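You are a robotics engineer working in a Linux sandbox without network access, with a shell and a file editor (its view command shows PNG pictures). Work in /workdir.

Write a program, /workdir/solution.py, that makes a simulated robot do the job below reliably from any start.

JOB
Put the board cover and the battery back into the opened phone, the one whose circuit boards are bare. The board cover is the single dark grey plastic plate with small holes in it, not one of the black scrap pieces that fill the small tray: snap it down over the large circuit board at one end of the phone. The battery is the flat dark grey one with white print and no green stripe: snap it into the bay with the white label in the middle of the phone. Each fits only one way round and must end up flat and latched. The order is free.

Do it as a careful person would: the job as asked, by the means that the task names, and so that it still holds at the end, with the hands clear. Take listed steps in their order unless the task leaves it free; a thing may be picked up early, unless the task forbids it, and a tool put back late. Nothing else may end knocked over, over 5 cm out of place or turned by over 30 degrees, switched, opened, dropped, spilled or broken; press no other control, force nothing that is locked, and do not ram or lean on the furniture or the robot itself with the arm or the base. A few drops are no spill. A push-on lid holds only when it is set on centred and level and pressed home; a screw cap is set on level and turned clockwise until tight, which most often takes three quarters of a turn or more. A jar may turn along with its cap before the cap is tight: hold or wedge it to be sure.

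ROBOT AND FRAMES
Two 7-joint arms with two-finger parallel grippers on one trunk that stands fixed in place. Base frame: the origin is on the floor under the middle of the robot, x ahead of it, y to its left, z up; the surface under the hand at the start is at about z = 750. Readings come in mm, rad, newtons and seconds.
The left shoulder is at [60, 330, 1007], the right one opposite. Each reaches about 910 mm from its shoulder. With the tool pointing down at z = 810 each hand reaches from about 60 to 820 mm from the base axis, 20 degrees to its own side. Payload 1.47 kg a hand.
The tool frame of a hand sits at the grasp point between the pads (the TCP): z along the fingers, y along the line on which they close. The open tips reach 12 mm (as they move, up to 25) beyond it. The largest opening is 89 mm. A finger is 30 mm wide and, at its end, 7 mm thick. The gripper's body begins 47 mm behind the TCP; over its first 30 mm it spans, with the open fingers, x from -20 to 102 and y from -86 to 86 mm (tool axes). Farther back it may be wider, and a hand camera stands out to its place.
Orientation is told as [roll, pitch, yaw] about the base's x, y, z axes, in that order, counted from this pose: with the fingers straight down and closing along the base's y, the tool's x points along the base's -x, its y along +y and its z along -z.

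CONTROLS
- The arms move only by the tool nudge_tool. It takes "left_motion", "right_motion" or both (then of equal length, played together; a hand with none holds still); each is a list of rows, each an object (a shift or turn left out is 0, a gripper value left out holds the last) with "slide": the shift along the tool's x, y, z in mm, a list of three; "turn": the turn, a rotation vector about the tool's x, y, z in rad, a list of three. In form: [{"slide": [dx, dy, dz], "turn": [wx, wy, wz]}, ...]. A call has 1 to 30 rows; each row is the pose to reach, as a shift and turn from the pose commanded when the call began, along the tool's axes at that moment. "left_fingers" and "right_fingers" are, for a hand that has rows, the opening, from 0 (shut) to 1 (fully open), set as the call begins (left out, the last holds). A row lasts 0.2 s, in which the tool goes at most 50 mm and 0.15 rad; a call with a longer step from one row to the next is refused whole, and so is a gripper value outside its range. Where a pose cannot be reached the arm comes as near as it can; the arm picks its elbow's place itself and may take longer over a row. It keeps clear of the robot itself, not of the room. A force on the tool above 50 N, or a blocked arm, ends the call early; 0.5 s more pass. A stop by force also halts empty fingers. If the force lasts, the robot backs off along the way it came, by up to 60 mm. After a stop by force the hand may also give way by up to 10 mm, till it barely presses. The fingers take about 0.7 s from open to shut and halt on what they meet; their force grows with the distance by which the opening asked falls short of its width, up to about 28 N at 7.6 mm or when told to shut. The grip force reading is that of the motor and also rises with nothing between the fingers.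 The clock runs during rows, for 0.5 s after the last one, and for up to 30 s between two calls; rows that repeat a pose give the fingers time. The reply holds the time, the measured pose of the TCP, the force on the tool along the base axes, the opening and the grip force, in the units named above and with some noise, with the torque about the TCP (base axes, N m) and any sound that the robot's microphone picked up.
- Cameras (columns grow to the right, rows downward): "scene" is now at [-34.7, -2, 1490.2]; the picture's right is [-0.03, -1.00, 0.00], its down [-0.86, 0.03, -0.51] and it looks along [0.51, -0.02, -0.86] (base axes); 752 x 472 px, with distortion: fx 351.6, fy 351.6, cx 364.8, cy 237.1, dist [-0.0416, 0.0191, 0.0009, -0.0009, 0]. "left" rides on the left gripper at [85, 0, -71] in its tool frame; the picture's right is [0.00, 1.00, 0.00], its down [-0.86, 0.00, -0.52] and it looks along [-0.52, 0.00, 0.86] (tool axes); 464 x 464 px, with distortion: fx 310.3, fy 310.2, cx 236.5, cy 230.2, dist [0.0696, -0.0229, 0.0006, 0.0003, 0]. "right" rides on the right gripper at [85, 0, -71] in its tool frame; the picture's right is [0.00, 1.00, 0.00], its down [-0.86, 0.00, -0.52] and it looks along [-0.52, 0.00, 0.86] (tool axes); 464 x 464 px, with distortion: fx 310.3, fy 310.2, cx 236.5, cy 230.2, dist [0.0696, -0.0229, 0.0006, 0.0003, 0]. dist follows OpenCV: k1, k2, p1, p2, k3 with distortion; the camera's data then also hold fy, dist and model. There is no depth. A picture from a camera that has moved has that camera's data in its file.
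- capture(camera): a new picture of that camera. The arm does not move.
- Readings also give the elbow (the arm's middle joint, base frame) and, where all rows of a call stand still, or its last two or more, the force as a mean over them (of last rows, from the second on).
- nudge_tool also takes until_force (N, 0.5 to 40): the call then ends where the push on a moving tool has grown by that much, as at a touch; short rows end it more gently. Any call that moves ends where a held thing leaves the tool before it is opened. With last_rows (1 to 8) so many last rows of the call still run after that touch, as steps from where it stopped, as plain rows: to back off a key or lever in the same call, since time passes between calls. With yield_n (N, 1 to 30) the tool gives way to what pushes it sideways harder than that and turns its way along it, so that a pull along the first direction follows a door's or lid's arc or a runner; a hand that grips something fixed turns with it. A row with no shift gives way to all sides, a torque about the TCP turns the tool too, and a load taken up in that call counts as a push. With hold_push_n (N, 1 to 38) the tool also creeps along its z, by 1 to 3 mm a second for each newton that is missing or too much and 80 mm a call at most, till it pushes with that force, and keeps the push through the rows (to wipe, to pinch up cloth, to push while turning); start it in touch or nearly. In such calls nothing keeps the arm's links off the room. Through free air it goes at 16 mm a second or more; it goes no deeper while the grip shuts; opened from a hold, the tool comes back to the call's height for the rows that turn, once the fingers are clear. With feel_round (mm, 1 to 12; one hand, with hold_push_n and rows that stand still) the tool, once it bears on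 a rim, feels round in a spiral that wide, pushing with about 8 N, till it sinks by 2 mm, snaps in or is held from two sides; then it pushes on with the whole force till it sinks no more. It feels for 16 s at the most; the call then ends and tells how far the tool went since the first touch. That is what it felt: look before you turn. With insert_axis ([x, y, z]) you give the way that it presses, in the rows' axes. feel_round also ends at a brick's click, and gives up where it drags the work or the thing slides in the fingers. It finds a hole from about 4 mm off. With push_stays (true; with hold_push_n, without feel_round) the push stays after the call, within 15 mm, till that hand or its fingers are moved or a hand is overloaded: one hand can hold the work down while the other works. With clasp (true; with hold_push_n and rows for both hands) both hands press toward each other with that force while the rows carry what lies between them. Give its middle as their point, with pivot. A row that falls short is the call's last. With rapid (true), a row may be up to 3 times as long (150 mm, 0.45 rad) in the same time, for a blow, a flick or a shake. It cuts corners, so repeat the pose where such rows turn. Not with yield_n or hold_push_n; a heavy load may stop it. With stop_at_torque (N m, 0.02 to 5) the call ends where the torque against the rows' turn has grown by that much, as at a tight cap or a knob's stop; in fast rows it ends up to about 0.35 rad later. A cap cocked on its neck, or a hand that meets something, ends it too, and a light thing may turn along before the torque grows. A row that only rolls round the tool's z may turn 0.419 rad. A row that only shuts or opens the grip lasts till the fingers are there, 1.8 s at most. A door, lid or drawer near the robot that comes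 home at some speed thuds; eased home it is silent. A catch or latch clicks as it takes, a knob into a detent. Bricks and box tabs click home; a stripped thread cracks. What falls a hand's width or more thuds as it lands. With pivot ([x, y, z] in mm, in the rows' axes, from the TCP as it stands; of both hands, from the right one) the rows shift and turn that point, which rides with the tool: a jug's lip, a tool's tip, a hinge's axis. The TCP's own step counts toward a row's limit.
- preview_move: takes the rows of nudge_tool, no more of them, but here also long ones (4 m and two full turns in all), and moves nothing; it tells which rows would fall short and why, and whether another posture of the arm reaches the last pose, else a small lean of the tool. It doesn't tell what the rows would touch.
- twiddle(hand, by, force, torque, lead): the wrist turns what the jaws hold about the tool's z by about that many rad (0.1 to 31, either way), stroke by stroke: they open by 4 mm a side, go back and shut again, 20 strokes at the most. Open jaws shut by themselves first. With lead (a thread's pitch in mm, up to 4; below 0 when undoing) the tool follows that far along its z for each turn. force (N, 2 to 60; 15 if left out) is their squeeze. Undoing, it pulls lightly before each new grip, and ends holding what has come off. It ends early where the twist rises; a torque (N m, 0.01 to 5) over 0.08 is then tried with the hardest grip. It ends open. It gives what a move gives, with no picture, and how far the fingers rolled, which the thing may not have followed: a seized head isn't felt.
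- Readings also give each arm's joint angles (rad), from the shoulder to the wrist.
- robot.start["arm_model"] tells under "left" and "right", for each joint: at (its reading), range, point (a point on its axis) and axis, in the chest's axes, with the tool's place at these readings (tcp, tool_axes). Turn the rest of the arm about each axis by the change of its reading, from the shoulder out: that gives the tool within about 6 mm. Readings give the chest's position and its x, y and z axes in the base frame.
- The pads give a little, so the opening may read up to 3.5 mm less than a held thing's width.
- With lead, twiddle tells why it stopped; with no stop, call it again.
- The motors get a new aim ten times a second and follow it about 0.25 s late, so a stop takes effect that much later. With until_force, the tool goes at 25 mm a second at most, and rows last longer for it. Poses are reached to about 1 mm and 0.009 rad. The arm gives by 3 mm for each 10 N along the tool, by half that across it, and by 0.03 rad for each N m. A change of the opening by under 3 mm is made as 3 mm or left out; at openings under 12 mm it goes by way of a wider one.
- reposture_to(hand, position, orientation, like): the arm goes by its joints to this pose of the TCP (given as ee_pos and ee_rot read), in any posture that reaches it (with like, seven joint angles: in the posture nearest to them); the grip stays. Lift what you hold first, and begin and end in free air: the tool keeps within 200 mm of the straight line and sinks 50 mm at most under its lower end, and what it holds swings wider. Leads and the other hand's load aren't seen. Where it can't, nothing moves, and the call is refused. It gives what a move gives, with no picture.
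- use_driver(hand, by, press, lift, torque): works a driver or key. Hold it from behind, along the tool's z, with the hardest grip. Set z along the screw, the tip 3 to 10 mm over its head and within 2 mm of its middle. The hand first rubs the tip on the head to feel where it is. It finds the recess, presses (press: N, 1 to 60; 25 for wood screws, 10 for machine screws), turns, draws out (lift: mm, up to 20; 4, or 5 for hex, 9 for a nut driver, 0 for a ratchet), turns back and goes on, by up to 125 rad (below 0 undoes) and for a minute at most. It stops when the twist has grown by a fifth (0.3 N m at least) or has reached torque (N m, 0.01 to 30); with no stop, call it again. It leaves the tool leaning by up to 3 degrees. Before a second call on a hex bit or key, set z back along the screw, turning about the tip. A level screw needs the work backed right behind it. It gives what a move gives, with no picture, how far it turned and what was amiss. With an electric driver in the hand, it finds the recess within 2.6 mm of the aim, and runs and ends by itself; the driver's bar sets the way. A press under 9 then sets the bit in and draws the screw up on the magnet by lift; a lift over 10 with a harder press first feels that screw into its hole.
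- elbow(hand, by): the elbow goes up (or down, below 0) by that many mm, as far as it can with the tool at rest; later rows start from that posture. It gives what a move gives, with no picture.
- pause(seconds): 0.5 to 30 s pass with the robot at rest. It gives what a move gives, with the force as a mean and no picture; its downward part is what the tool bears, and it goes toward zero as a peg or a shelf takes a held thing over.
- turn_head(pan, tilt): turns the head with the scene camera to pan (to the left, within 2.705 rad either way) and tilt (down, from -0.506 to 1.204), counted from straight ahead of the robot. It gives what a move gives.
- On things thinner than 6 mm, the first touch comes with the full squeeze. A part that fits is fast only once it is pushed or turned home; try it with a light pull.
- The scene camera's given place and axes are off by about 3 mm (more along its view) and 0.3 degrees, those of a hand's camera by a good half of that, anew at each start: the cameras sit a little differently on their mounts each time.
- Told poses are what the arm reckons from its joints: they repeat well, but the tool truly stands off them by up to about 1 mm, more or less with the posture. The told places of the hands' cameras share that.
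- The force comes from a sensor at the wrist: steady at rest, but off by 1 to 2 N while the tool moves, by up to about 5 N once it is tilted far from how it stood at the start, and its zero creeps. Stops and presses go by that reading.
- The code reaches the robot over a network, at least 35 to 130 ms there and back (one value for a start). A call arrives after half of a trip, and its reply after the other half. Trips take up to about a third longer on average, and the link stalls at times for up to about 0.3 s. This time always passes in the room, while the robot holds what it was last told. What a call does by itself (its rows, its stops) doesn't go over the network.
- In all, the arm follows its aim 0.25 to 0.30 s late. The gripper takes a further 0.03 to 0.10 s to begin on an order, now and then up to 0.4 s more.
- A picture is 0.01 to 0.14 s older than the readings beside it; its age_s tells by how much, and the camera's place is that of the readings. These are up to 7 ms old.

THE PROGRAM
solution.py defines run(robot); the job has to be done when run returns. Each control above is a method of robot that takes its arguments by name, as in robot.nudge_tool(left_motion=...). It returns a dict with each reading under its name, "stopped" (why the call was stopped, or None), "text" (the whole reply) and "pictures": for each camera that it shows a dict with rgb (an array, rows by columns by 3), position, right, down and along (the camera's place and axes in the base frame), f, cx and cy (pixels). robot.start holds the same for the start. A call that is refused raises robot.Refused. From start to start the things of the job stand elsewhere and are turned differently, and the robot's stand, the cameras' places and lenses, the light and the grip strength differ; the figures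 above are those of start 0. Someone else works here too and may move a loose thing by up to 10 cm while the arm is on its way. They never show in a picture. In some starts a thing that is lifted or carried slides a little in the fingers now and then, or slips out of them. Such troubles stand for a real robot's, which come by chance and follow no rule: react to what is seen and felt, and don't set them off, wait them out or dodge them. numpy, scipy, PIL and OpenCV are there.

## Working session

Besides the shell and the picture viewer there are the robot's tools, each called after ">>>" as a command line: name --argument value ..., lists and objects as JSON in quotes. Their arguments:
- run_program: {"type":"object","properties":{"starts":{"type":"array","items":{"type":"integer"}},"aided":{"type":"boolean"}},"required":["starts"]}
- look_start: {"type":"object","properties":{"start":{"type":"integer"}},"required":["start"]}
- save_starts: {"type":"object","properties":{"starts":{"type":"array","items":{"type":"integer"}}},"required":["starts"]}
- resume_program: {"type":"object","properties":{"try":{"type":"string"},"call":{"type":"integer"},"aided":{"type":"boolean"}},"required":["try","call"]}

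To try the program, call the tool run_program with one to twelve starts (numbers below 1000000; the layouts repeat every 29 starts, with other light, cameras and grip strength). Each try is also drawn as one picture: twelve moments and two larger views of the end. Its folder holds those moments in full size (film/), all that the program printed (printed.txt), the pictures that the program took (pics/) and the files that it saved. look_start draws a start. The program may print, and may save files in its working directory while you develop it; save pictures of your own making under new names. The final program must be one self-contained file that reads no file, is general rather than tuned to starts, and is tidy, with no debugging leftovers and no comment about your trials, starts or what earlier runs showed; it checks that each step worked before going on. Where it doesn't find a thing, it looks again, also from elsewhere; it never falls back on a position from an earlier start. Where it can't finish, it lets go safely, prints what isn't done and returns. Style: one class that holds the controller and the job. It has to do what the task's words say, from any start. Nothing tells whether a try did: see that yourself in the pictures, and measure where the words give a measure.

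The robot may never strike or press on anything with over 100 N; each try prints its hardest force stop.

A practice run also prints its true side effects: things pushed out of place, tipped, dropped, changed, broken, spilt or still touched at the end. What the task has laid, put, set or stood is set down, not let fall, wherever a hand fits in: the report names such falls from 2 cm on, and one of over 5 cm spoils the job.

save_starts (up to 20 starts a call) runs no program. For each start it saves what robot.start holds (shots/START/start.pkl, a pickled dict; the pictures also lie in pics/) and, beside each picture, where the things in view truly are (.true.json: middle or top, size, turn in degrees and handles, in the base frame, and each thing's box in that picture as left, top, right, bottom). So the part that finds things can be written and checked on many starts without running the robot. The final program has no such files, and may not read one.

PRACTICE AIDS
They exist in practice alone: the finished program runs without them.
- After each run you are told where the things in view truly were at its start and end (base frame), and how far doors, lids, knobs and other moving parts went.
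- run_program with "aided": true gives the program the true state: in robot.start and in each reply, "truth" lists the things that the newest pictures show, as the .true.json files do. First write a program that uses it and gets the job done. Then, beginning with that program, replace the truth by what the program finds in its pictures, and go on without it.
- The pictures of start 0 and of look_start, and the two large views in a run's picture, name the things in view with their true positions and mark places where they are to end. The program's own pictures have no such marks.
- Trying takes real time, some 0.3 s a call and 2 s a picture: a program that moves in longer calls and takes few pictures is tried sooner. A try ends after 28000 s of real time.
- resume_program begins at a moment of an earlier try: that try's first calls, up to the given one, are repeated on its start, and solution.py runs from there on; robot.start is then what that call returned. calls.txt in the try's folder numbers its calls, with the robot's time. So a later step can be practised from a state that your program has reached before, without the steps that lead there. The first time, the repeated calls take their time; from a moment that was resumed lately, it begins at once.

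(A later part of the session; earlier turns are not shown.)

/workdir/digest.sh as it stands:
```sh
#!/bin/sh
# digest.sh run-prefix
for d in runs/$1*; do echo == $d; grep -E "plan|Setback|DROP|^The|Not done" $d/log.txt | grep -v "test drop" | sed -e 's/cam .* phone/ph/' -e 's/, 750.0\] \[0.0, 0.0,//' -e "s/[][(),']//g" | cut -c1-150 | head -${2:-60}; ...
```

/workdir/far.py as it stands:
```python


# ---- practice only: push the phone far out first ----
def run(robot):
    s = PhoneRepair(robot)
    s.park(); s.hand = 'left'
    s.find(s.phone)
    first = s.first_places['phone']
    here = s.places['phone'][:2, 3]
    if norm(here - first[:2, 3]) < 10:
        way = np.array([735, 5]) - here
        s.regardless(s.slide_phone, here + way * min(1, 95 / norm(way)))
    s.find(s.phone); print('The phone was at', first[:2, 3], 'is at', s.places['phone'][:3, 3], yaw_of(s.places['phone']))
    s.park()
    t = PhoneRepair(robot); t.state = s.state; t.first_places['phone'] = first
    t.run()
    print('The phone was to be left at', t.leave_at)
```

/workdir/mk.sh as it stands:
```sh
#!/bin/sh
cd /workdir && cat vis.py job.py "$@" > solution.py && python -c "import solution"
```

```bash
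cd /workdir && ./digest.sh 037 30; grep -vE "^      fit|picture" runs/037_start42/log.txt | cut -c1-190 | tail -62
```

```text
== runs/037_start12
  plan left 3 0 tips -inf offset 86.55 -129.28 -5.05 0.0 0.0 -137.55 ph 663.07 -5.96 -132.44
The board cover is latched in the phone.
  plan right 0 0 tips -inf offset 176.11 9.23 -3.2 0.0 0.0 -137.34 ph 664.12 -6.92 -132.77
The battery is latched in the phone.
== runs/037_start2
  plan left 1 0 tips -inf offset -49.42 -78.9 -5.05 0.0 0.0 176.31 ph 624.78 8.29 -86.29
Setback: the board cover slipped out of the fingers
  plan left 3 0 tips -inf offset -47.04 -73.41 -5.05 0.0 0.0 60.33 ph 625.28 8.36 -86.33
Setback: the board cover slipped out of the fingers
  plan left 0 0 tips 0.6 offset -1.38 -15.54 -0.25 1.54 0.56 -0.14 ph 624.9 8.91 -86.22
The board cover is latched in the phone.
  plan left 2 0 tips -inf offset 87.68 -92.9 -3.2 0.0 0.0 176.29 ph 625.81 6.95 -86.12
Setback: the battery slipped out of the fingers
  plan left 2 0 tips -inf offset 87.57 -91.93 -3.2 0.0 0.0 24.26 ph 625.78 6.97 -86.11
Setback: the battery slipped out of the fingers
  plan left 0 0 tips 2.3 offset 0.15 3.69 0.64 1.47 0.22 -0.19 ph 626.03 7.15 -86.13
The battery is latched in the phone.
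== runs/037_start22
  plan left 1 0 tips -inf offset 50.38 -88.15 -5.05 0.0 0.0 -98.86 ph 557.6 13.32 -171.21
The board cover is latched in the phone.
  plan left 0 0 tips -inf offset 20.08 107.4 -3.2 0.0 0.0 -98.68 ph 558.0 9.96 -171.3
The battery is latched in the phone.
== runs/037_start25
  plan left 1 0 tips -inf offset 8.04 115.65 -5.05 0.0 0.0 87.39 ph 534.39 -14.21 2.57
Setback: the board cover slipped out of the fingers
  plan left 1 0 tips -inf offset 11.73 119.8 -5.05 0.0 0.0 38.77 ph 532.83 -12.69 2.64
The board cover is latched in the phone.
  plan left 2 0 tips -inf offset -62.75 -84.03 -3.2 0.0 0.0 87.31 ph 534.99 -13.99 2.72
Setback: the battery slipped out of the fingers
  plan left 0 0 tips -inf offset -61.21 -89.62 -3.2 0.0 0.0 16.55 ph 533.46 -15.18 2.64
The battery is latched in the phone.
== runs/037_start27
  plan left 3 0 tips -inf offset 70.62 -81.47 -5.05 0.0 0.0 -177.47 ph 574.2 118.33 -92.8
Setback: the board cover slipped out of the fingers
  plan left 3 -10 tips 0.3 offset 14.9 -8.95 -0.21 1.04 2.75 -0.42 ph 570.02 119.79 -92.77
The board cover is latched in the phone.
  plan left 0 0 tips -inf offset 213.24 -69.6 -3.2 0.0 0.0 -177.32 ph 572.49 123.05 -92.89
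Setback: the battery slipped out of the fingers
  plan left 0 0 tips -inf offset 155.73 -52.93 -3.2 0.0 0.0 3.4 ph 573.56 120.59 -92.93
Setback: the battery slipped out of the fingers
  plan left 0 0 tips -inf offset 155.01 -53.86 -3.2 0.0 0.0 3.12 ph 574.24 120.67 -92.93
Setback: the battery slipped out of the fingers
  plan left 0 0 tips -0.9 offset 48.67 -9.06 2.22 1.07 0.52 1.38 ph 574.47 120.45 -92.91
The battery is latched in the phone.
== runs/037_start42
  plan left 1 0 tips -inf offset 171.73 30.75 -5.05 0.0 0.0 -50.38 ph 652.99 44.25 140.43
The board cover is latched in the phone.
  plan left 0 0 tips -inf offset -12.27 189.42 -3.2 0.0 0.0 -49.99 ph 659.8 44.67 140.1
The battery is latched in the phone.
== runs/037_start46
  plan left 1 0 tips -inf offset 131.16 91.27 -5.05 0.0 0.0 0.16 ph 631.82 -35.63 89.8
Setback: the board cover slipped out of the fingers
  plan left 1 0 tips 0.0 offset 7.29 -1.6 0.3 -0.44 -0.42 0.91 ph 629.6 -34.48 89.89
The board cover is latched in the phone.
  plan right 0 0 tips -inf offset -130.44 90.66 -3.2 0.0 0.0 0.29 ph 629.72 -33.37 89.71
The battery is latched in the phone.
== runs/037_start6
  plan left 1 0 tips -inf offset -20.01 95.07 -5.05 0.0 0.0 90.38 ph 655.94 52.08 -0.63
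Setback: the board cover slipped out of the fingers
  plan left 1 0 tips -inf offset -15.05 104.67 -5.05 0.0 0.0 55.94 ph 656.01 52.75 -0.63
Setback: the board cover slipped out of the fingers
  plan left 1 0 tips -1.5 offset 2.51 0.18 1.62 -0.61 0.06 0.35 ph 656.45 52.7 -0.61
Setback: the fingers did not get hold of the board cover
  plan left 1 -15 tips 0.2 offset 2.02 0.32 -0.18 -0.38 -0.09 -0.32 ph 656.39 53.01 -0.59
The board cover is latched in the phone.
  plan left 2 0 tips -inf offset -84.37 -102.99 -3.2 0.0 0.0 89.5 ph 659.95 52.45 0.33
Setback: the battery slipped out of the fingers
  plan left 2 0 tips -inf offset -84.11 -105.36 -3.2 0.0 0.0 -2.84 ph 659.35 52.49 0.25
Setback: the battery slipped out of the fingers
  plan left 0 0 tips 2.2 offset -0.27 -5.29 0.99 -1.91 -0.14 -0.07 ph 659.3 52.64 0.21
The battery is latched in the phone.
    mv l [693.8, 15.1, 779.9] [-0.004, 0.0, -2.271] Fz 0.3 w 57.7  
[65] latch board cover
[65] inspect board cover
    mv l [693.6, 15.6, 799.5] [-0.004, 0.0, -2.271] Fz 0.3 w 57.7  
  sight d cover [True, True] offset [-0.23, 0.27, 0.99] [-0.27, -0.17, -0.31] held 
[66] press board cover 16
    mv l [693.6, 15.7, 799.4] [-0.004, 0.0, -2.271] Fz 0.4 w 0.0  
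    mv l [693.1, 15.8, 790.8] [-0.004, 0.0, -2.271] Fz -0.2 w 0.0  
    mv l [694.0, 14.8, 790.5] [-0.004, 0.0, -2.271] Fz 0.0 w 0.0  
    mv l [696.0, 13.6, 783.4] [-0.002, 0.0, -2.272] Fz 0.8 w 0.0 touch 16 snap
    mv l [696.5, 13.6, 795.1] [-0.002, 0.0, -2.272] Fz 0.3 w 0.0  
[77] inspect board cover
    mv l [696.4, 13.3, 799.7] [0.0, 0.0, -2.272] Fz -0.1 w 88.8  
  sight d cover [True, True] offset [-0.02, -0.19, 0.33] [-0.4, -0.23, -0.18] held 
The board cover is latched in the phone.
[79] find phone
[79] confirm phone
    mv l [695.9, 13.5, 815.5] [0.0, 0.0, -2.274] Fz 0.6 w 88.8  
    mv l [659.9, 44.7, 814.5] [0.0, 0.0, -2.274] Fz -0.2 w 88.8  
[83] find battery
    mv l [660.0, 44.0, 914.8] [0.0, 0.0, -2.272] Fz 0.2 w 88.8  
    mv l [520.1, 0.9, 1020.3] [-0.003, 0.0, 0.0] Fz -0.3 w 88.8  
[94] confirm battery
    mv l [537.1, -99.3, 815.0] [-0.003, 0.0, 0.0] Fz 0.0 w 88.8  
  plan ('left', (0, 0)) tips -inf offset [-12.27, 189.42, -3.2] [0.0, 0.0, -49.99] cam [-0.6  -0.08  1.  ] floor -0.18 phone [659.8, 44.67, 750.0] [0.0, 0.0, 140.1]
[98] pick battery (0, 0)
    mv l [536.4, -99.8, 814.9] [-0.002, 0.002, 1.572] Fz 0.2 w 74.0  
    mv l [537.2, -99.6, 781.1] [-0.002, 0.004, 1.572] Fz -0.2 w 74.0  
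    mv l [539.4, -102.8, 775.7] [-0.002, 0.002, 1.572] Fz -0.2 w 74.0  
    mv l [539.5, -102.9, 767.7] [0.0, 0.002, 1.572] Fz 1.0 w 74.0 touch 2.5 
    mv l [539.3, -102.5, 771.8] [-0.002, 0.002, 1.572] Fz -0.1 w 74.0  
    mv l [539.4, -102.6, 772.1] [-0.004, 0.004, 1.572] Fz -0.1 w 63.6  
    mv l [539.0, -102.9, 790.0] [-0.004, 0.004, 1.572] Fz -0.4 w 63.6  
[116] set_in battery
[116] line_up battery
    mv l [539.0, -102.7, 789.9] [-0.002, 0.002, 2.436] Fz -0.8 w 63.6  
    mv l [648.5, 55.0, 790.8] [-0.002, 0.002, 2.444] Fz -0.5 w 63.6  
    mv l [648.1, 53.9, 789.7] [-0.002, 0.002, 2.444] Fz -0.4 w 63.6  
    mv l [649.3, 53.6, 789.6] [-0.002, 0.002, 2.444] Fz -0.7 w 63.6  
  sight battery [True, True] offset [2.11, -3.1, 13.94] [0.13, -0.23, 0.2] held [-0.06, -0.11, -22.5] [0.32, -0.26, 0.16]
    mv l [648.4, 50.3, 783.0] [-0.002, 0.002, 2.444] Fz -0.6 w 63.6  
  sight battery [True, True] offset [1.03, -0.09, 7.54] [0.18, -0.44, 0.15] held [0.14, -0.09, -22.47] [0.33, -0.31, 0.16]
    mv l [649.1, 50.3, 776.3] [-0.002, 0.002, 2.444] Fz 0.7 w 63.6 touch 5 
  sight battery [True, True] offset [-0.07, -0.09, 1.0] [0.25, -0.39, 0.2] held [0.04, -0.07, -22.31] [0.28, -0.27, 0.15]
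[128] release
    mv l [648.3, 50.3, 776.5] [-0.002, 0.002, 2.444] Fz 0.4 w 73.6  
[131] latch battery
[131] inspect battery
    mv l [648.4, 50.4, 799.7] [-0.002, 0.002, 2.444] Fz 0.3 w 73.6  
  sight battery [True, True] offset [0.08, -0.14, 0.91] [-0.07, -0.29, 0.2] held 
[132] press battery 16
    mv l [648.3, 50.4, 799.6] [-0.002, 0.002, 2.444] Fz 0.0 w 0.0  
    mv l [649.2, 50.2, 789.5] [-0.002, 0.002, 2.444] Fz -0.1 w 0.0  
    mv l [650.2, 50.3, 782.9] [-0.005, 0.003, 2.445] Fz 0.4 w 0.0 touch 16 snap
    mv l [649.7, 50.5, 794.4] [-0.005, 0.005, 2.445] Fz -0.3 w 0.0  
[141] inspect battery
    mv l [649.4, 50.7, 800.6] [-0.005, 0.005, 2.445] Fz 0.0 w 88.8  
  sight battery [True, True] offset [0.31, 0.03, -0.3] [-0.02, -0.2, 0.0] held 
The battery is latched in the phone.
[143] park
    mv l [649.6, 49.9, 900.5] [-0.005, 0.007, 2.445] Fz -0.3 w 88.8  
    mv l [549.9, 399.4, 1021.4] [-0.004, 0.002, 2.447] Fz -0.2 w 88.8  
```

View /workdir/runs/037_start42/film.png

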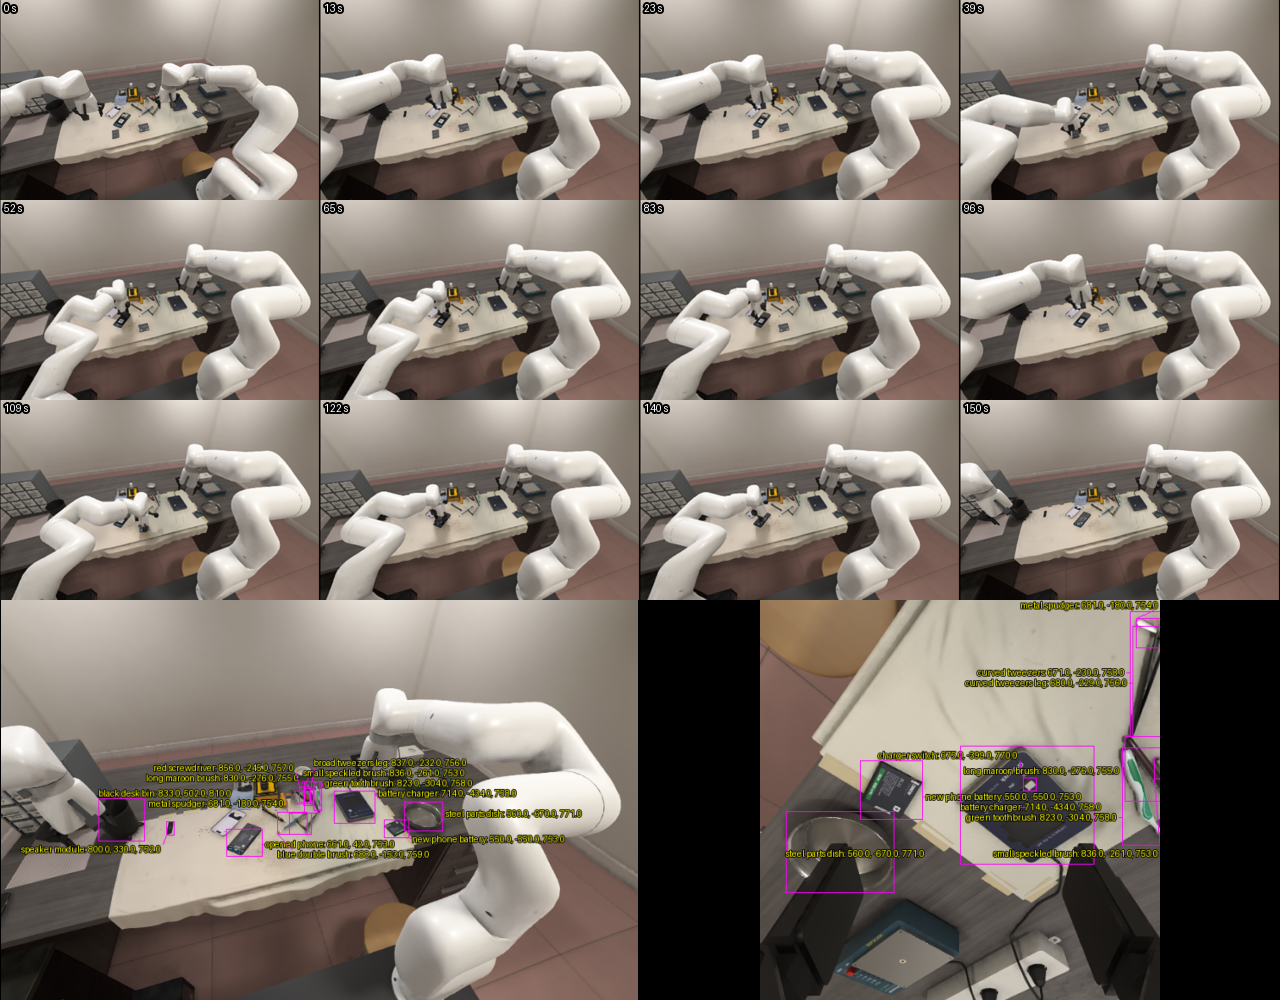

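```bash
cd /workdir && cat drop.py; ./mk.sh log.py far.py
```

```text
# ---- practice only: drop the parts over the phone ----
DROPS = {'board cover': 1, 'battery': 5}
_line_up = PhoneRepair.line_up
def _dropping(self, part):
    if not hasattr(self, 'rng'):
        self.rng, self.drops = np.random.default_rng(int(abs(self.robot.start['left_ee_pos'][0] * 10)) + 2), {}
    if self.drops.get(part['name'], 0) < DROPS[part['name']]:
        self.drops[part['name']] = self.drops.get(part['name'], 0) + 1
        for _ in range(40):
            x, y = self.rng.uniform(-70, 50), self.rng.normal(0, 14)
            aim = level(self.places['phone'], TABLE) @ frame((x, y, CARRY), (0, 0, self.rng.normal(0, 0.05)))
            if stretch(aim, self.hand) < 700 and aim[0, 3] > 490 and self.turns_to([self.tool_for(aim)], self.hand): break
        self.carry(aim)
        print('  DROP', part['name'], np.round([x, y]))
        self.release()
        raise RuntimeError('test drop')
    return _line_up(self, part)
PhoneRepair.line_up = _dropping
_install = PhoneRepair.install
PhoneRepair.install = lambda s, part: _install(s, part) if DROPS[part['name']] >= 0 else True
```

>>> run_program --starts '[13,42,12,6]'

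```text
start 13: the program ran to its end; ended at 305 s after 235 calls; force stops 0; side effects: none; picture: runs/038_start13/film.png
truly, at the start (base frame, mm): opened phone middle [656.0, 44.0, 753.0], turned 140.0 degrees; old phone battery middle [540.0, -100.0, 753.0], turned 90.0 degrees; black board cover middle [540.0, 100.0, 752.0], turned 90.0 degrees; metal spudger middle [681.0, -180.0, 754.0], turned -158.0 degrees; blue double brush middle [688.0, -153.0, 759.0], turned -63.0 degrees; curved tweezers middle [671.0, -230.0, 758.0], turned 138.0 degrees; curved tweezers leg middle [680.0, -229.0, 756.0], turned to -0.0 degrees (shut 0.0, open 6.0); precision screwdriver middle [744.0, -93.0, 757.0], turned -144.0 degrees; charger switch middle [675.0, -399.0, 770.0], slid to 0.0 (shut 0.0, open 14.0); white back cover middle [768.0, 96.0, 754.0], turned 136.0 degrees
truly, at the end (base frame, mm): opened phone middle [684.0, 26.0, 753.0], turned 145.0 degrees; charger switch middle [675.0, -399.0, 770.0], slid to 0.0 (shut 0.0, open 14.0); new phone battery middle [550.0, -550.0, 753.0], turned -78.0 degrees; battery charger middle [714.0, -434.0, 758.0], turned -90.0 degrees; curved tweezers middle [671.0, -230.0, 758.0], turned 138.0 degrees; curved tweezers leg middle [680.0, -229.0, 756.0], turned to -0.0 degrees (shut 0.0, open 6.0); metal spudger middle [681.0, -180.0, 754.0], turned -158.0 degrees; speaker module middle [800.0, 330.0, 752.0], turned -90.0 degrees; steel parts dish middle [560.0, -670.0, 771.0], turned -90.0 degrees; black desk bin middle [833.0, 502.0, 810.0], turned -90.0 degrees; blue double brush middle [688.0, -153.0, 759.0], turned -63.0 degrees; green toothbrush middle [823.0, -304.0, 758.0], turned -13.0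 degrees; long maroon brush middle [830.0, -276.0, 755.0], turned 0.0 degrees; small speckled brush middle [836.0, -261.0, 753.0], turned 2.0 degrees; red screwdriver middle [856.0, -245.0, 757.0], turned 8.0 degrees; broad tweezers leg middle [837.0, -232.0, 756.0], turned to -0.0 degrees (shut 0.0, open 4.0)
truly, parts that move: curved tweezers leg turns from 0 (shut) to 6 (open) degrees: -0 at the start, -0 to -0 on the way, -0 at the end; charger switch slides from 0 (shut) to 14 (open) mm: 0 at the start, 0 to 0 on the way, 0 at the end; broad tweezers leg turns from 0 (shut) to 4 (open) degrees: -0 at the start, -0 to -0 on the way, -0 at the end; screwdriver swivel turns from 0 (shut) to 360 (open) degrees: 0 at the start, 0 to 0 on the way, 0 at the end; phone power key slides from 0 (shut) to 1 (open) mm: -0 at the start, -0 to -0 on the way, -0 at the end; long volume key slides from 0 (shut) to 1 (open) mm: -0 at the start, -0 to -0 on the way, -0 at the end; straight tweezers leg turns from 0 (shut) to 8 (open) degrees: -0 at the start, -0 to -0 on the way, -0 at the end
The phone was at [655.83197188  44.76589082] is at [728.77523967   7.13843606 750.        ] 2.45161913338696
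The board cover is latched in the phone.
The battery is latched in the phone.
The phone was to be left at [688.47605586  27.75013331]

start 42: the program ran to its end; ended at 336 s after 252 calls; force stops 0; side effects: none; picture: runs/038_start42/film.png
truly, at the start (base frame, mm): opened phone middle [656.0, 44.0, 753.0], turned 140.0 degrees; black board cover middle [540.0, 100.0, 752.0], turned 90.0 degrees; curved tweezers middle [671.0, -230.0, 758.0], turned 138.0 degrees; curved tweezers leg middle [680.0, -229.0, 756.0], turned to -0.0 degrees (shut 0.0, open 6.0); metal spudger middle [681.0, -180.0, 754.0], turned -158.0 degrees; old phone battery middle [540.0, -100.0, 753.0], turned 90.0 degrees; blue double brush middle [688.0, -153.0, 759.0], turned -63.0 degrees; battery charger middle [714.0, -434.0, 758.0], turned -90.0 degrees; white back cover middle [768.0, 96.0, 754.0], turned 136.0 degrees; precision screwdriver middle [744.0, -93.0, 757.0], turned -144.0 degrees; green toothbrush middle [823.0, -304.0, 758.0], turned -13.0 degrees; small speckled brush middle [836.0, -261.0, 753.0], turned 2.0 degrees; long maroon brush middle [830.0, -276.0, 755.0], turned 0.0 degrees; new phone battery middle [550.0, -550.0, 753.0], turned -78.0 degrees; flat wooden brush middle [811.0, -166.0, 754.0], turned -7.0 degrees; red screwdriver middle [856.0, -245.0, 757.0], turned 8.0 degrees
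truly, at the end (base frame, mm): opened phone middle [680.0, 29.0, 753.0], turned 145.0 degrees; charger switch middle [675.0, -399.0, 770.0], slid to 0.0 (shut 0.0, open 14.0); new phone battery middle [550.0, -550.0, 753.0], turned -78.0 degrees; battery charger middle [714.0, -434.0, 758.0], turned -90.0 degrees; curved tweezers middle [671.0, -230.0, 758.0], turned 138.0 degrees; curved tweezers leg middle [680.0, -229.0, 756.0], turned to -0.0 degrees (shut 0.0, open 6.0); metal spudger middle [681.0, -180.0, 754.0], turned -158.0 degrees; speaker module middle [800.0, 330.0, 752.0], turned -90.0 degrees; steel parts dish middle [560.0, -670.0, 771.0], turned -90.0 degrees; black desk bin middle [833.0, 502.0, 810.0], turned -90.0 degrees; blue double brush middle [688.0, -153.0, 759.0], turned -63.0 degrees; green toothbrush middle [823.0, -304.0, 758.0], turned -13.0 degrees; long maroon brush middle [830.0, -276.0, 755.0], turned 0.0 degrees; small speckled brush middle [836.0, -261.0, 753.0], turned 2.0 degrees; red screwdriver middle [856.0, -245.0, 757.0], turned 8.0 degrees; broad tweezers leg middle [837.0, -232.0, 756.0], turned to -0.0 degrees (shut 0.0, open 4.0)
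truly, parts that move: curved tweezers leg turns from 0 (shut) to 6 (open) degrees: -0 at the start, -0 to -0 on the way, -0 at the end; screwdriver swivel turns from 0 (shut) to 360 (open) degrees: 0 at the start, 0 to 0 on the way, 0 at the end; phone power key slides from 0 (shut) to 1 (open) mm: -0 at the start, -0 to -0 on the way, -0 at the end; long volume key slides from 0 (shut) to 1 (open) mm: -0 at the start, -0 to -0 on the way, -0 at the end; broad tweezers leg turns from 0 (shut) to 4 (open) degrees: -0 at the start, -0 to -0 on the way, -0 at the end; straight tweezers leg turns from 0 (shut) to 8 (open) degrees: -0 at the start, -0 to -0 on the way, -0 at the end; charger switch slides from 0 (shut) to 14 (open) mm: 0 at the start, 0 to 0 on the way, 0 at the end
The phone was at [652.99168577  44.71367553] is at [726.14013469   7.43996274 750.        ] 2.4605023175891687
The board cover is latched in the phone.
The battery is latched in the phone.
The phone was to be left at [685.55753889  28.84006297]

start 12: the program ran to its end; ended at 274 s after 207 calls; force stops 0; side effects: back cover was pushed out of place; picture: runs/038_start12/film.png
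truly, at the start (base frame, mm): opened phone middle [662.0, -8.0, 753.0], turned -133.0 degrees; curved tweezers middle [671.0, -280.0, 758.0], turned 138.0 degrees; curved tweezers leg middle [680.0, -279.0, 756.0], turned to -0.0 degrees (shut 0.0, open 6.0); metal spudger middle [681.0, -230.0, 754.0], turned -158.0 degrees; blue double brush middle [688.0, -203.0, 759.0], turned -63.0 degrees; old phone battery middle [540.0, -150.0, 753.0], turned 90.0 degrees; charger switch middle [675.0, -449.0, 770.0], slid to 0.0 (shut 0.0, open 14.0); black board cover middle [540.0, 50.0, 752.0], turned 90.0 degrees; precision screwdriver middle [744.0, -143.0, 757.0], turned -144.0 degrees; battery charger middle [714.0, -484.0, 758.0], turned -90.0 degrees; flat wooden brush middle [811.0, -216.0, 754.0], turned -7.0 degrees; green toothbrush middle [823.0, -354.0, 758.0], turned -13.0 degrees; small speckled brush middle [836.0, -311.0, 753.0], turned 2.0 degrees; red screwdriver middle [856.0, -295.0, 757.0], turned 8.0 degrees; long maroon brush middle [830.0, -326.0, 755.0], turned 0.0 degrees; broad tweezers leg middle [837.0, -282.0, 756.0], turned to -0.0 degrees (shut 0.0, open 4.0)
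truly, at the end (base frame, mm): opened phone middle [691.0, 2.0, 753.0], turned -135.0 degrees; charger switch middle [675.0, -449.0, 770.0], slid to 0.0 (shut 0.0, open 14.0); curved tweezers middle [671.0, -280.0, 758.0], turned 138.0 degrees; curved tweezers leg middle [680.0, -279.0, 756.0], turned to -0.0 degrees (shut 0.0, open 6.0); battery charger middle [714.0, -484.0, 758.0], turned -90.0 degrees; new phone battery middle [550.0, -600.0, 753.0], turned -78.0 degrees; metal spudger middle [681.0, -230.0, 754.0], turned -158.0 degrees; blue double brush middle [688.0, -203.0, 759.0], turned -63.0 degrees; black desk bin middle [833.0, 452.0, 810.0], turned -90.0 degrees; green toothbrush middle [823.0, -354.0, 758.0], turned -13.0 degrees; speaker module middle [800.0, 280.0, 752.0], turned -90.0 degrees; long maroon brush middle [830.0, -326.0, 755.0], turned 0.0 degrees; small speckled brush middle [836.0, -311.0, 753.0], turned 2.0 degrees; red screwdriver middle [856.0, -295.0, 757.0], turned 8.0 degrees; broad tweezers leg middle [837.0, -282.0, 756.0], turned to -0.0 degrees (shut 0.0, open 4.0); broad tweezers middle [832.0, -284.0, 752.0], turned -159.0 degrees
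truly, parts that move: curved tweezers leg turns from 0 (shut) to 6 (open) degrees: -0 at the start, -0 to -0 on the way, -0 at the end; charger switch slides from 0 (shut) to 14 (open) mm: 0 at the start, 0 to 0 on the way, 0 at the end; broad tweezers leg turns from 0 (shut) to 4 (open) degrees: -0 at the start, -0 to -0 on the way, -0 at the end; long volume key slides from 0 (shut) to 1 (open) mm: -0 at the start, -0 to -0 on the way, -0 at the end; screwdriver swivel turns from 0 (shut) to 360 (open) degrees: 0 at the start, 0 to 0 on the way, 0 at the end; phone power key slides from 0 (shut) to 1 (open) mm: -0 at the start, -0 to -0 on the way, -0 at the end
The phone was at [660.36364889  -6.86384832] is at [734.6211871   4.5203823 750.       ] -2.315665583079258
The board cover is latched in the phone.
The battery is latched in the phone.
The phone was to be left at [693.20374703   0.5644064 ]

start 6: the program ran to its end; ended at 228 s after 170 calls; force stops 1, the hardest at 50 N; side effects: none; picture: runs/038_start6/film.png
truly, at the start (base frame, mm): opened phone middle [656.0, 54.0, 753.0], turned 0.0 degrees; curved tweezers middle [721.0, -180.0, 758.0], turned 138.0 degrees; curved tweezers leg middle [731.0, -179.0, 756.0], turned to -0.0 degrees (shut 0.0, open 6.0); charger switch middle [725.0, -349.0, 770.0], slid to 0.0 (shut 0.0, open 14.0); metal spudger middle [731.0, -130.0, 754.0], turned -158.0 degrees; blue double brush middle [738.0, -103.0, 759.0], turned -63.0 degrees; old phone battery middle [590.0, -50.0, 753.0], turned 90.0 degrees; battery charger middle [764.0, -384.0, 758.0], turned -90.0 degrees; black board cover middle [590.0, 150.0, 752.0], turned 90.0 degrees; green toothbrush middle [873.0,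 -254.0, 758.0], turned -13.0 degrees; new phone battery middle [600.0, -500.0, 753.0], turned -78.0 degrees; small speckled brush middle [886.0, -211.0, 753.0], turned 2.0 degrees; long maroon brush middle [881.0, -226.0, 755.0], turned 0.0 degrees; red screwdriver middle [906.0, -195.0, 757.0], turned 8.0 degrees; precision screwdriver middle [794.0, -43.0, 757.0], turned -144.0 degrees; broad tweezers leg middle [887.0, -182.0, 756.0], turned to -0.0 degrees (shut 0.0, open 4.0)
truly, at the end (base frame, mm): opened phone middle [683.0, 27.0, 753.0], turned -1.0 degrees; new phone battery middle [600.0, -500.0, 753.0], turned -78.0 degrees; charger switch middle [725.0, -349.0, 770.0], slid to 0.0 (shut 0.0, open 14.0); battery charger middle [764.0, -384.0, 758.0], turned -90.0 degrees; steel parts dish middle [610.0, -620.0, 771.0], turned -90.0 degrees; curved tweezers middle [721.0, -180.0, 758.0], turned 138.0 degrees; curved tweezers leg middle [730.0, -180.0, 756.0], turned to -0.0 degrees (shut 0.0, open 6.0); speaker module middle [850.0, 380.0, 752.0], turned -90.0 degrees; metal spudger middle [731.0, -130.0, 754.0], turned -158.0 degrees; black desk bin middle [883.0, 552.0, 810.0], turned -90.0 degrees; blue double brush middle [739.0, -104.0, 759.0], turned -64.0 degrees; green toothbrush middle [873.0, -254.0, 758.0], turned -13.0 degrees
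truly, parts that move: curved tweezers leg turns from 0 (shut) to 6 (open) degrees: -0 at the start, -0 to -0 on the way, -0 at the end; charger switch slides from 0 (shut) to 14 (open) mm: 0 at the start, 0 to 0 on the way, 0 at the end; broad tweezers leg turns from 0 (shut) to 4 (open) degrees: -0 at the start, -0 to -0 on the way, -0 at the end; screwdriver swivel turns from 0 (shut) to 360 (open) degrees: 0 at the start, -0.1 to 0 on the way, -0.1 at the end; long volume key slides from 0 (shut) to 1 (open) mm: -0 at the start, -0 to -0 on the way, -0 at the end; phone power key slides from 0 (shut) to 1 (open) mm: -0 at the start, -0 to -0 on the way, -0 at the end; straight tweezers leg turns from 0 (shut) to 8 (open) degrees: -0 at the start, -0 to -0 on the way, -0 at the end
The phone was at [655.24476927  51.56027032] is at [738.62431734   2.89669474 750.        ] -0.01000400644994926
The board cover is latched in the phone.
The battery is latched in the phone.
The phone was to be left at [693.24401149  29.8711493 ]
```

```bash
cd /workdir && grep -vE "^      fit|picture" runs/038_start6/log.txt | cut -c1-200 | head -60; echo; grep -n -iE "force|block" runs/038_start6/log.txt | head; grep -vE "^      fit|picture" runs/038_start12/log.txt | cut -c1-170 | head -50
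```

```text
[0] park
    mv r [549.5, -400.0, 1020.1] [0.0, 0.0, 0.0] Fz -0.3 w 88.8  
[5] find phone
    mv l [423.8, 184.6, 1019.6] [0.002, 0.0, -0.002] Fz -0.2 w 88.8  
    mv l [520.3, -0.3, 1020.1] [0.002, 0.002, -0.002] Fz -0.1 w 88.8  
[8] confirm phone
    mv l [655.7, 52.1, 815.3] [0.0, 0.002, -0.002] Fz -0.1 w 88.8  
[14] slide_phone
[14] find phone
[14] confirm phone
    mv l [655.5, 52.1, 815.2] [0.0, 0.002, -0.002] Fz -0.2 w 88.8  
    mv l [605.5, 70.2, 814.5] [0.0, 0.002, -0.002] Fz -0.1 w 88.8  
    mv l [605.6, 70.1, 814.4] [0.0, 0.002, -0.002] Fz -0.2 w 0.0  
    mv l [605.9, 69.4, 785.9] [0.0, 0.002, -0.002] Fz -0.1 w 0.0  
    mv l [606.0, 71.1, 786.1] [0.0, 0.002, -0.002] Fz -0.2 w 0.0  
    mv l [605.7, 69.7, 786.0] [0.0, 0.002, -0.002] Fz -0.3 w 0.0  
    mv l [605.9, 71.3, 785.9] [0.0, 0.002, -0.002] Fz 0.0 w 0.0  
    mv l [606.3, 71.2, 780.9] [0.0, 0.002, -0.002] Fz 0.3 w 0.0 touch 3 
    mv l [693.3, 19.4, 780.6] [0.0, 0.002, -0.002] Fz 3.9 w 0.0  
    mv l [693.4, 19.3, 814.0] [0.0, 0.0, -0.002] Fz -0.8 w 0.0  
[34] find phone
[34] confirm phone
    mv l [690.2, 26.9, 814.0] [0.0, 0.0, -0.002] Fz -0.1 w 88.8  
[35] find phone
[35] confirm phone
    mv l [690.6, 26.1, 814.8] [0.0, 0.0, -0.002] Fz -0.2 w 88.8  
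The phone was at [655.24476927  51.56027032] is at [738.62431734   2.89669474 750.        ] -0.01000400644994926
[38] park
    mv l [690.6, 26.0, 900.2] [0.0, 0.0, 0.0] Fz -0.3 w 88.8  
    mv l [550.0, 399.3, 1021.3] [0.0, 0.0, -0.002] Fz -0.1 w 88.8  
[47] park
    mv r [550.2, -400.1, 1019.6] [0.0, 0.001, -0.799] Fz 0.1 w 88.8  
[49] park
    mv l [550.5, 400.4, 1019.3] [0.0, -0.002, 0.796] Fz -0.3 w 88.8  
[51] find phone
    mv l [522.2, 0.0, 1019.8] [0.002, 0.0, 0.004] Fz 0.0 w 88.8  
[54] confirm phone
    mv l [690.2, 24.9, 815.0] [0.002, 0.0, 0.005] Fz 0.2 w 88.8  
[59] find board cover
    mv l [689.5, 24.6, 915.3] [0.002, 0.0, 0.005] Fz -0.2 w 88.8  
    mv l [520.7, 1.3, 1020.1] [0.002, -0.001, -0.003] Fz -0.1 w 88.8  
[65] confirm board cover
    mv l [588.6, 146.1, 814.0] [0.002, -0.001, -0.003] Fz -0.3 w 88.8  
  plan ('left', (1, 0)) tips -inf offset [-103.04, 143.12, -5.05] [0.0, 0.0, 90.31] cam [ 0.72  0.   -1.18] floor 0.0 phone [738.7, 3.22, 750.0] [0.0, 0.0, -0.56]
[69] pick board cover (1, 0)
    mv l [590.3, 148.1, 815.3] [0.007, 0.003, 3.136] Fz 0.0 w 57.6  
    mv l [590.1, 147.8, 784.7] [0.007, 0.003, 3.136] Fz -0.1 w 57.6  
    mv l [590.2, 147.8, 784.7] [0.0, -0.002, 3.136] Fz -0.2 w 57.6  
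    mv l [590.0, 150.1, 777.3] [0.0, -0.002, 3.136] Fz -0.1 w 57.6  
    mv l [590.6, 150.1, 771.6] [0.0, -0.002, 3.136] Fz 0.1 w 57.6 touch 2.5 
    mv l [589.1, 150.3, 772.4] [0.0, -0.002, 3.136] Fz 0.0 w 57.6  
    mv l [589.9, 149.4, 772.6] [0.0, -0.002, 3.136] Fz -0.2 w 57.6  
    mv l [590.1, 149.2, 773.3] [0.0, 0.0, 3.136] Fz 1.8 w 47.6  
    mv l [589.4, 148.7, 790.3] [0.0, -0.002, 3.136] Fz -0.1 w 47.6  
[90] set_in board cover
[90] line_up board cover
    mv l [590.1, 148.8, 791.5] [-0.002, -0.004, 1.569] Fz -0.3 w 47.6  
    mv l [691.7, 3.9, 791.1] [0.0, -0.003, 1.562] Fz -0.3 w 47.6  
  sight d cover [True, True] offset [-0.0, -0.63, 12.5] [0.13, -0.72, -0.25] held [-0.56, -0.42, -23.36] [-0.05, -0.7, -90.15]
    mv l [691.5, 4.8, 784.3] [0.0, -0.003, 1.562] Fz -0.1 w 47.6  

229:Setback: stopped in row 2 (left hand): the force on the tool passed its limit at 50 N (the readings are from after the stop); the commanded pose is now the measured one
[0] park
    mv r [550.3, -399.9, 1020.1] [0.002, 0.0, -0.002] Fz 0.0 w 88.7  
[5] find phone
    mv l [435.5, 157.2, 1020.2] [-0.002, 0.0, 0.0] Fz -0.1 w 88.7  
    mv l [519.6, -0.1, 1019.3] [-0.002, 0.002, -0.002] Fz 0.0 w 88.7  
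[8] confirm phone
    mv l [661.0, -6.7, 816.3] [-0.004, 0.0, 0.0] Fz 0.2 w 88.7  
[13] slide_phone
[13] find phone
[13] confirm phone
    mv l [662.9, -6.1, 814.7] [-0.002, 0.0, 0.0] Fz 0.0 w 88.7  
[16] park
    mv l [663.2, -6.2, 900.1] [-0.002, 0.0, 0.0] Fz 0.2 w 88.7  
    mv l [550.1, 400.8, 1020.5] [0.0, -0.002, -0.002] Fz 0.1 w 88.7  
    mv r [616.0, -30.4, 816.0] [0.0, -0.004, -0.801] Fz 0.0 w 88.7  
    mv r [616.1, -30.3, 816.1] [0.0, -0.004, -0.801] Fz -0.2 w 0.0  
    mv r [615.5, -30.2, 784.5] [-0.002, -0.002, -0.801] Fz -0.1 w 0.0  
    mv r [615.9, -30.3, 786.0] [0.0, -0.004, -0.801] Fz 0.0 w 0.0  
    mv r [615.9, -30.1, 779.2] [0.0, -0.002, -0.801] Fz 0.5 w 0.0 touch 3 
    mv r [694.7, -18.5, 777.6] [0.0, -0.002, -0.799] Fz 2.6 w 0.0  
    mv r [695.0, -18.8, 813.0] [-0.002, -0.002, -0.801] Fz -0.4 w 0.0  
[41] find phone
[41] confirm phone
    mv r [687.1, -18.7, 815.6] [0.002, -0.003, -0.801] Fz -0.3 w 88.7  
    mv r [680.0, -25.1, 815.3] [0.002, -0.003, -0.801] Fz -0.1 w 88.7  
    mv r [680.0, -25.1, 815.3] [0.002, -0.003, -0.801] Fz -0.2 w 0.0  
    mv r [679.2, -26.5, 784.6] [0.0, -0.003, -0.801] Fz -0.1 w 0.0  
    mv r [680.8, -25.6, 786.3] [0.002, -0.003, -0.801] Fz -0.1 w 0.0  
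    mv r [679.8, -25.3, 785.1] [0.002, -0.003, -0.801] Fz 0.0 w 0.0  
    mv r [679.9, -25.3, 779.5] [0.002, -0.003, -0.801] Fz 0.7 w 0.0 touch 3 
    mv r [688.8, -18.7, 778.9] [0.002, -0.005, -0.801] Fz 3.7 w 0.0  
    mv r [689.2, -18.9, 813.9] [0.002, -0.003, -0.801] Fz 0.0 w 0.0  
[58] find phone
[58] confirm phone
    mv r [686.6, -18.5, 814.7] [0.0, 0.0, -0.801] Fz -0.2 w 88.7  
[59] find phone
[59] confirm phone
    mv r [687.5, -18.9, 814.7] [0.0, 0.0, -0.801] Fz -0.2 w 88.7  
The phone was at [660.36364889  -6.86384832] is at [734.6211871   4.5203823 750.       ] -2.315665583079258
[62] park
    mv r [687.0, -19.0, 900.9] [0.002, 0.0, -0.801] Fz -0.1 w 88.7  
    mv r [550.5, -399.8, 1020.8] [0.002, 0.0, -0.801] Fz -0.2 w 88.7  
[69] park
    mv r [549.2, -400.0, 1020.6] [0.0, 0.0, -0.801] Fz -0.2 w 88.7  
[71] park
    mv l [550.1, 400.1, 1020.0] [0.003, 0.002, 0.796] Fz 0.1 w 88.7  
[73] find phone
    mv l [521.3, -0.5, 1020.0] [0.005, -0.007, 0.002] Fz 0.1 w 88.7  
[76] confirm phone
    mv l [690.1, 28.0, 814.2] [0.006, -0.002, 0.003] Fz 0.3 w 88.7  
```

View /workdir/runs/038_start12/film.png

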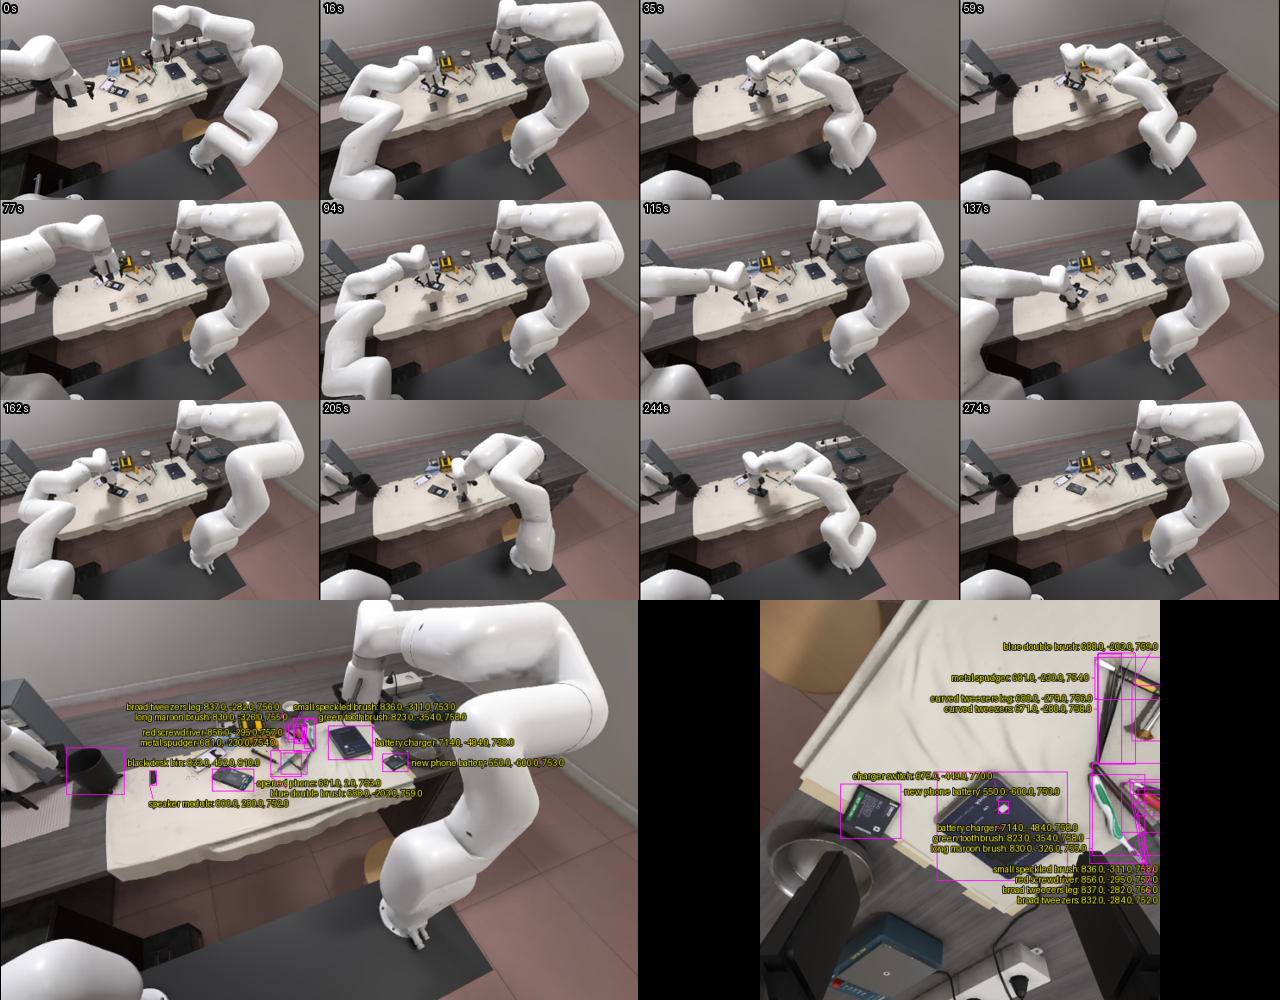

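```bash
cd /workdir && sed -n 150,262p runs/038_start6/log.txt | grep -vE "^      fit|picture" | cut -c1-220; ls runs/038_start6/pics | tr '\n' ' '; tail -32 runs/038_start6/calls.txt | cut -c1-160
```

```text
[154] confirm phone
    mv l [677.3, 29.9, 815.4] [-0.002, 0.002, 0.002] Fz -0.1 w 88.8  
[155] find battery
[155] confirm battery
    mv l [589.8, -50.6, 814.6] [-0.002, 0.002, 0.002] Fz -0.2 w 88.8  
  plan ('left', (2, 0)) tips -inf offset [-104.31, -79.29, -3.2] [0.0, 0.0, 90.96] cam [ 0.81 -0.91 -1.34] floor -0.18 phone [681.96, 26.76, 750.0] [0.0, 0.0, -1.15]
[159] pick battery (2, 0)
    mv l [590.1, -50.7, 815.1] [0.002, 0.0, -1.571] Fz -0.4 w 74.0  
    mv l [590.0, -50.8, 780.2] [0.002, 0.0, -1.573] Fz -0.2 w 74.0  
    mv l [589.3, -51.1, 776.3] [0.002, 0.0, -1.573] Fz -0.2 w 74.0  
    mv l [589.3, -50.8, 767.7] [0.002, 0.0, -1.573] Fz 0.5 w 74.0 touch 2.5 
    mv l [589.2, -50.7, 771.7] [0.002, 0.0, -1.573] Fz -0.4 w 74.0  
    mv l [589.2, -50.7, 771.6] [0.002, 0.0, -1.573] Fz -0.4 w 63.6  
    mv l [588.8, -50.7, 790.0] [0.002, 0.0, -1.573] Fz -1.0 w 63.6  
[182] set_in battery
[182] line_up battery
    mv l [589.8, -50.5, 788.9] [0.003, 0.002, 3.124] Fz -0.9 w 63.6  
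    mv l [695.8, 26.2, 789.5] [0.003, 0.002, 3.126] Fz -1.0 w 63.6  
    mv l [697.3, 25.8, 789.5] [0.003, 0.002, 3.126] Fz -1.0 w 63.6  
    mv l [696.3, 27.2, 789.9] [0.003, 0.002, 3.126] Fz -1.1 w 63.6  
    mv l [695.8, 25.5, 789.2] [0.003, 0.002, 3.126] Fz -1.0 w 63.6  
    mv l [697.2, 27.5, 790.0] [0.003, 0.002, 3.126] Fz -0.7 w 63.6  
  sight battery [True, True] offset [1.42, 0.81, 14.84] [-0.03, -0.14, 0.1] held [0.0, -0.21, -21.91] [0.08, 0.03, 179.77]
    mv l [696.3, 26.1, 782.9] [0.003, 0.002, 3.126] Fz -1.0 w 63.6  
  sight battery [True, True] offset [0.29, -0.49, 7.6] [-0.05, -0.14, 0.11] held [0.1, -0.4, -22.07] [0.04, 0.03, 179.81]
    mv l [696.8, 26.0, 776.3] [0.003, 0.002, 3.126] Fz 0.2 w 63.6 touch 5 
  sight battery [True, True] offset [-0.0, -0.17, 1.11] [-0.02, -0.06, 0.33] held [-0.19, 0.05, -21.84] [-0.0, 0.05, 179.84]
[197] release
    mv l [696.6, 26.1, 776.1] [0.003, 0.002, 3.126] Fz -0.4 w 73.6  
[199] latch battery
[199] inspect battery
    mv l [696.2, 26.1, 799.6] [0.003, 0.002, 3.126] Fz -0.2 w 73.6  
  sight battery [True, True] offset [0.07, -0.16, 1.14] [-0.1, 0.15, 0.3] held 
[201] press battery 16
    mv l [696.2, 26.1, 799.6] [0.003, 0.002, 3.126] Fz -0.4 w 0.0  
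    mv l [697.5, 26.0, 789.3] [0.003, 0.002, 3.126] Fz -0.3 w 0.0  
    mv l [698.3, 25.6, 782.9] [0.005, 0.003, 3.124] Fz 13.3 w 0.0  snap
    mv l [696.9, 26.0, 783.9] [0.003, 0.002, 3.126] Fz -0.4 w 0.0  
[210] inspect battery
    mv l [697.0, 25.9, 800.4] [0.003, 0.002, 3.126] Fz -0.4 w 88.8  
  sight battery [True, True] offset [-0.21, -0.02, -0.07] [-0.24, 0.07, 0.17] held 
The battery is latched in the phone.
[212] slide_phone
[212] find phone
[212] confirm phone
    mv l [697.3, 25.8, 815.5] [0.003, 0.002, 3.126] Fz -0.4 w 88.8  
    mv l [683.1, 26.9, 814.2] [0.003, 0.002, 3.126] Fz -0.4 w 88.8  
    mv l [684.0, 44.2, 815.0] [0.003, 0.002, 3.126] Fz -0.4 w 88.8  
    mv l [683.7, 44.6, 814.9] [0.003, 0.002, 3.126] Fz -0.3 w 0.0  
Setback: stopped in row 2 (left hand): the force on the tool passed its limit at 50 N (the readings are from after the stop); the commanded pose is now the measured one
[221] park
    mv l [681.8, 45.1, 900.1] [0.0, -0.007, 3.126] Fz -0.5 w 6.0  
    mv l [549.8, 400.0, 1020.3] [-0.002, -0.009, 3.128] Fz -0.6 w 88.4  
The phone was to be left at [693.24401149  29.8711493 ]
000_left.json 000_left.png 000_right.json 000_right.png 000_scene.json 000_scene.png 008_left.json 008_left.png 013_left.json 013_left.png 018_left.json 018_left.png 035_left.json 035_left.png 039_left.json 039_left.png 053_left.json 053_left.png 058_left.json 058_left.png 064_left.json 064_left.png 068_left.json 068_left.png 076_left.json 076_left.png 083_left.json 083_left.png 090_left.json 090_left.png 093_left.json 093_left.png 095_left.json 095_left.png 099_left.json 099_left.png 110_left.json 110_left.png 116_left.json 116_left.png 121_left.json 121_left.png 126_left.json 126_left.png 130_left.json 130_left.png 143_left.json 143_left.png 147_left.json 147_left.png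 155_left.json 155_left.png 160_left.json 160_left.png 171_left.json 171_left.png 173_left.json 173_left.png 176_left.json 176_left.png 179_left.json 179_left.png 186_left.json 186_left.png 191_left.json 191_left.png 139 185.8 s preview_move
140 188.2 s nudge_tool
141 189.2 s nudge_tool
142 190.2 s nudge_tool
143 191.2 s nudge_tool
144 192.2 s nudge_tool
145 192.3 s capture
146 193.7 s nudge_tool
147 193.8 s capture
148 197.2 s nudge_tool
149 197.2 s capture
150 199.2 s nudge_tool
151 200.9 s nudge_tool
152 200.9 s capture
153 203.6 s nudge_tool
154 204.6 s nudge_tool
155 209.0 s nudge_tool
156 210.0 s nudge_tool
157 211.6 s nudge_tool
158 211.6 s capture
159 213.1 s nudge_tool
160 213.1 s preview_move
161 213.2 s preview_move
162 214.4 s nudge_tool
163 214.4 s capture
164 216.1 s preview_move
165 217.3 s nudge_tool
166 219.5 s nudge_tool
167 220.6 s nudge_tool
168 222.0 s nudge_tool
169 224.8 s nudge_tool
170 228.2 s reposture_to
```

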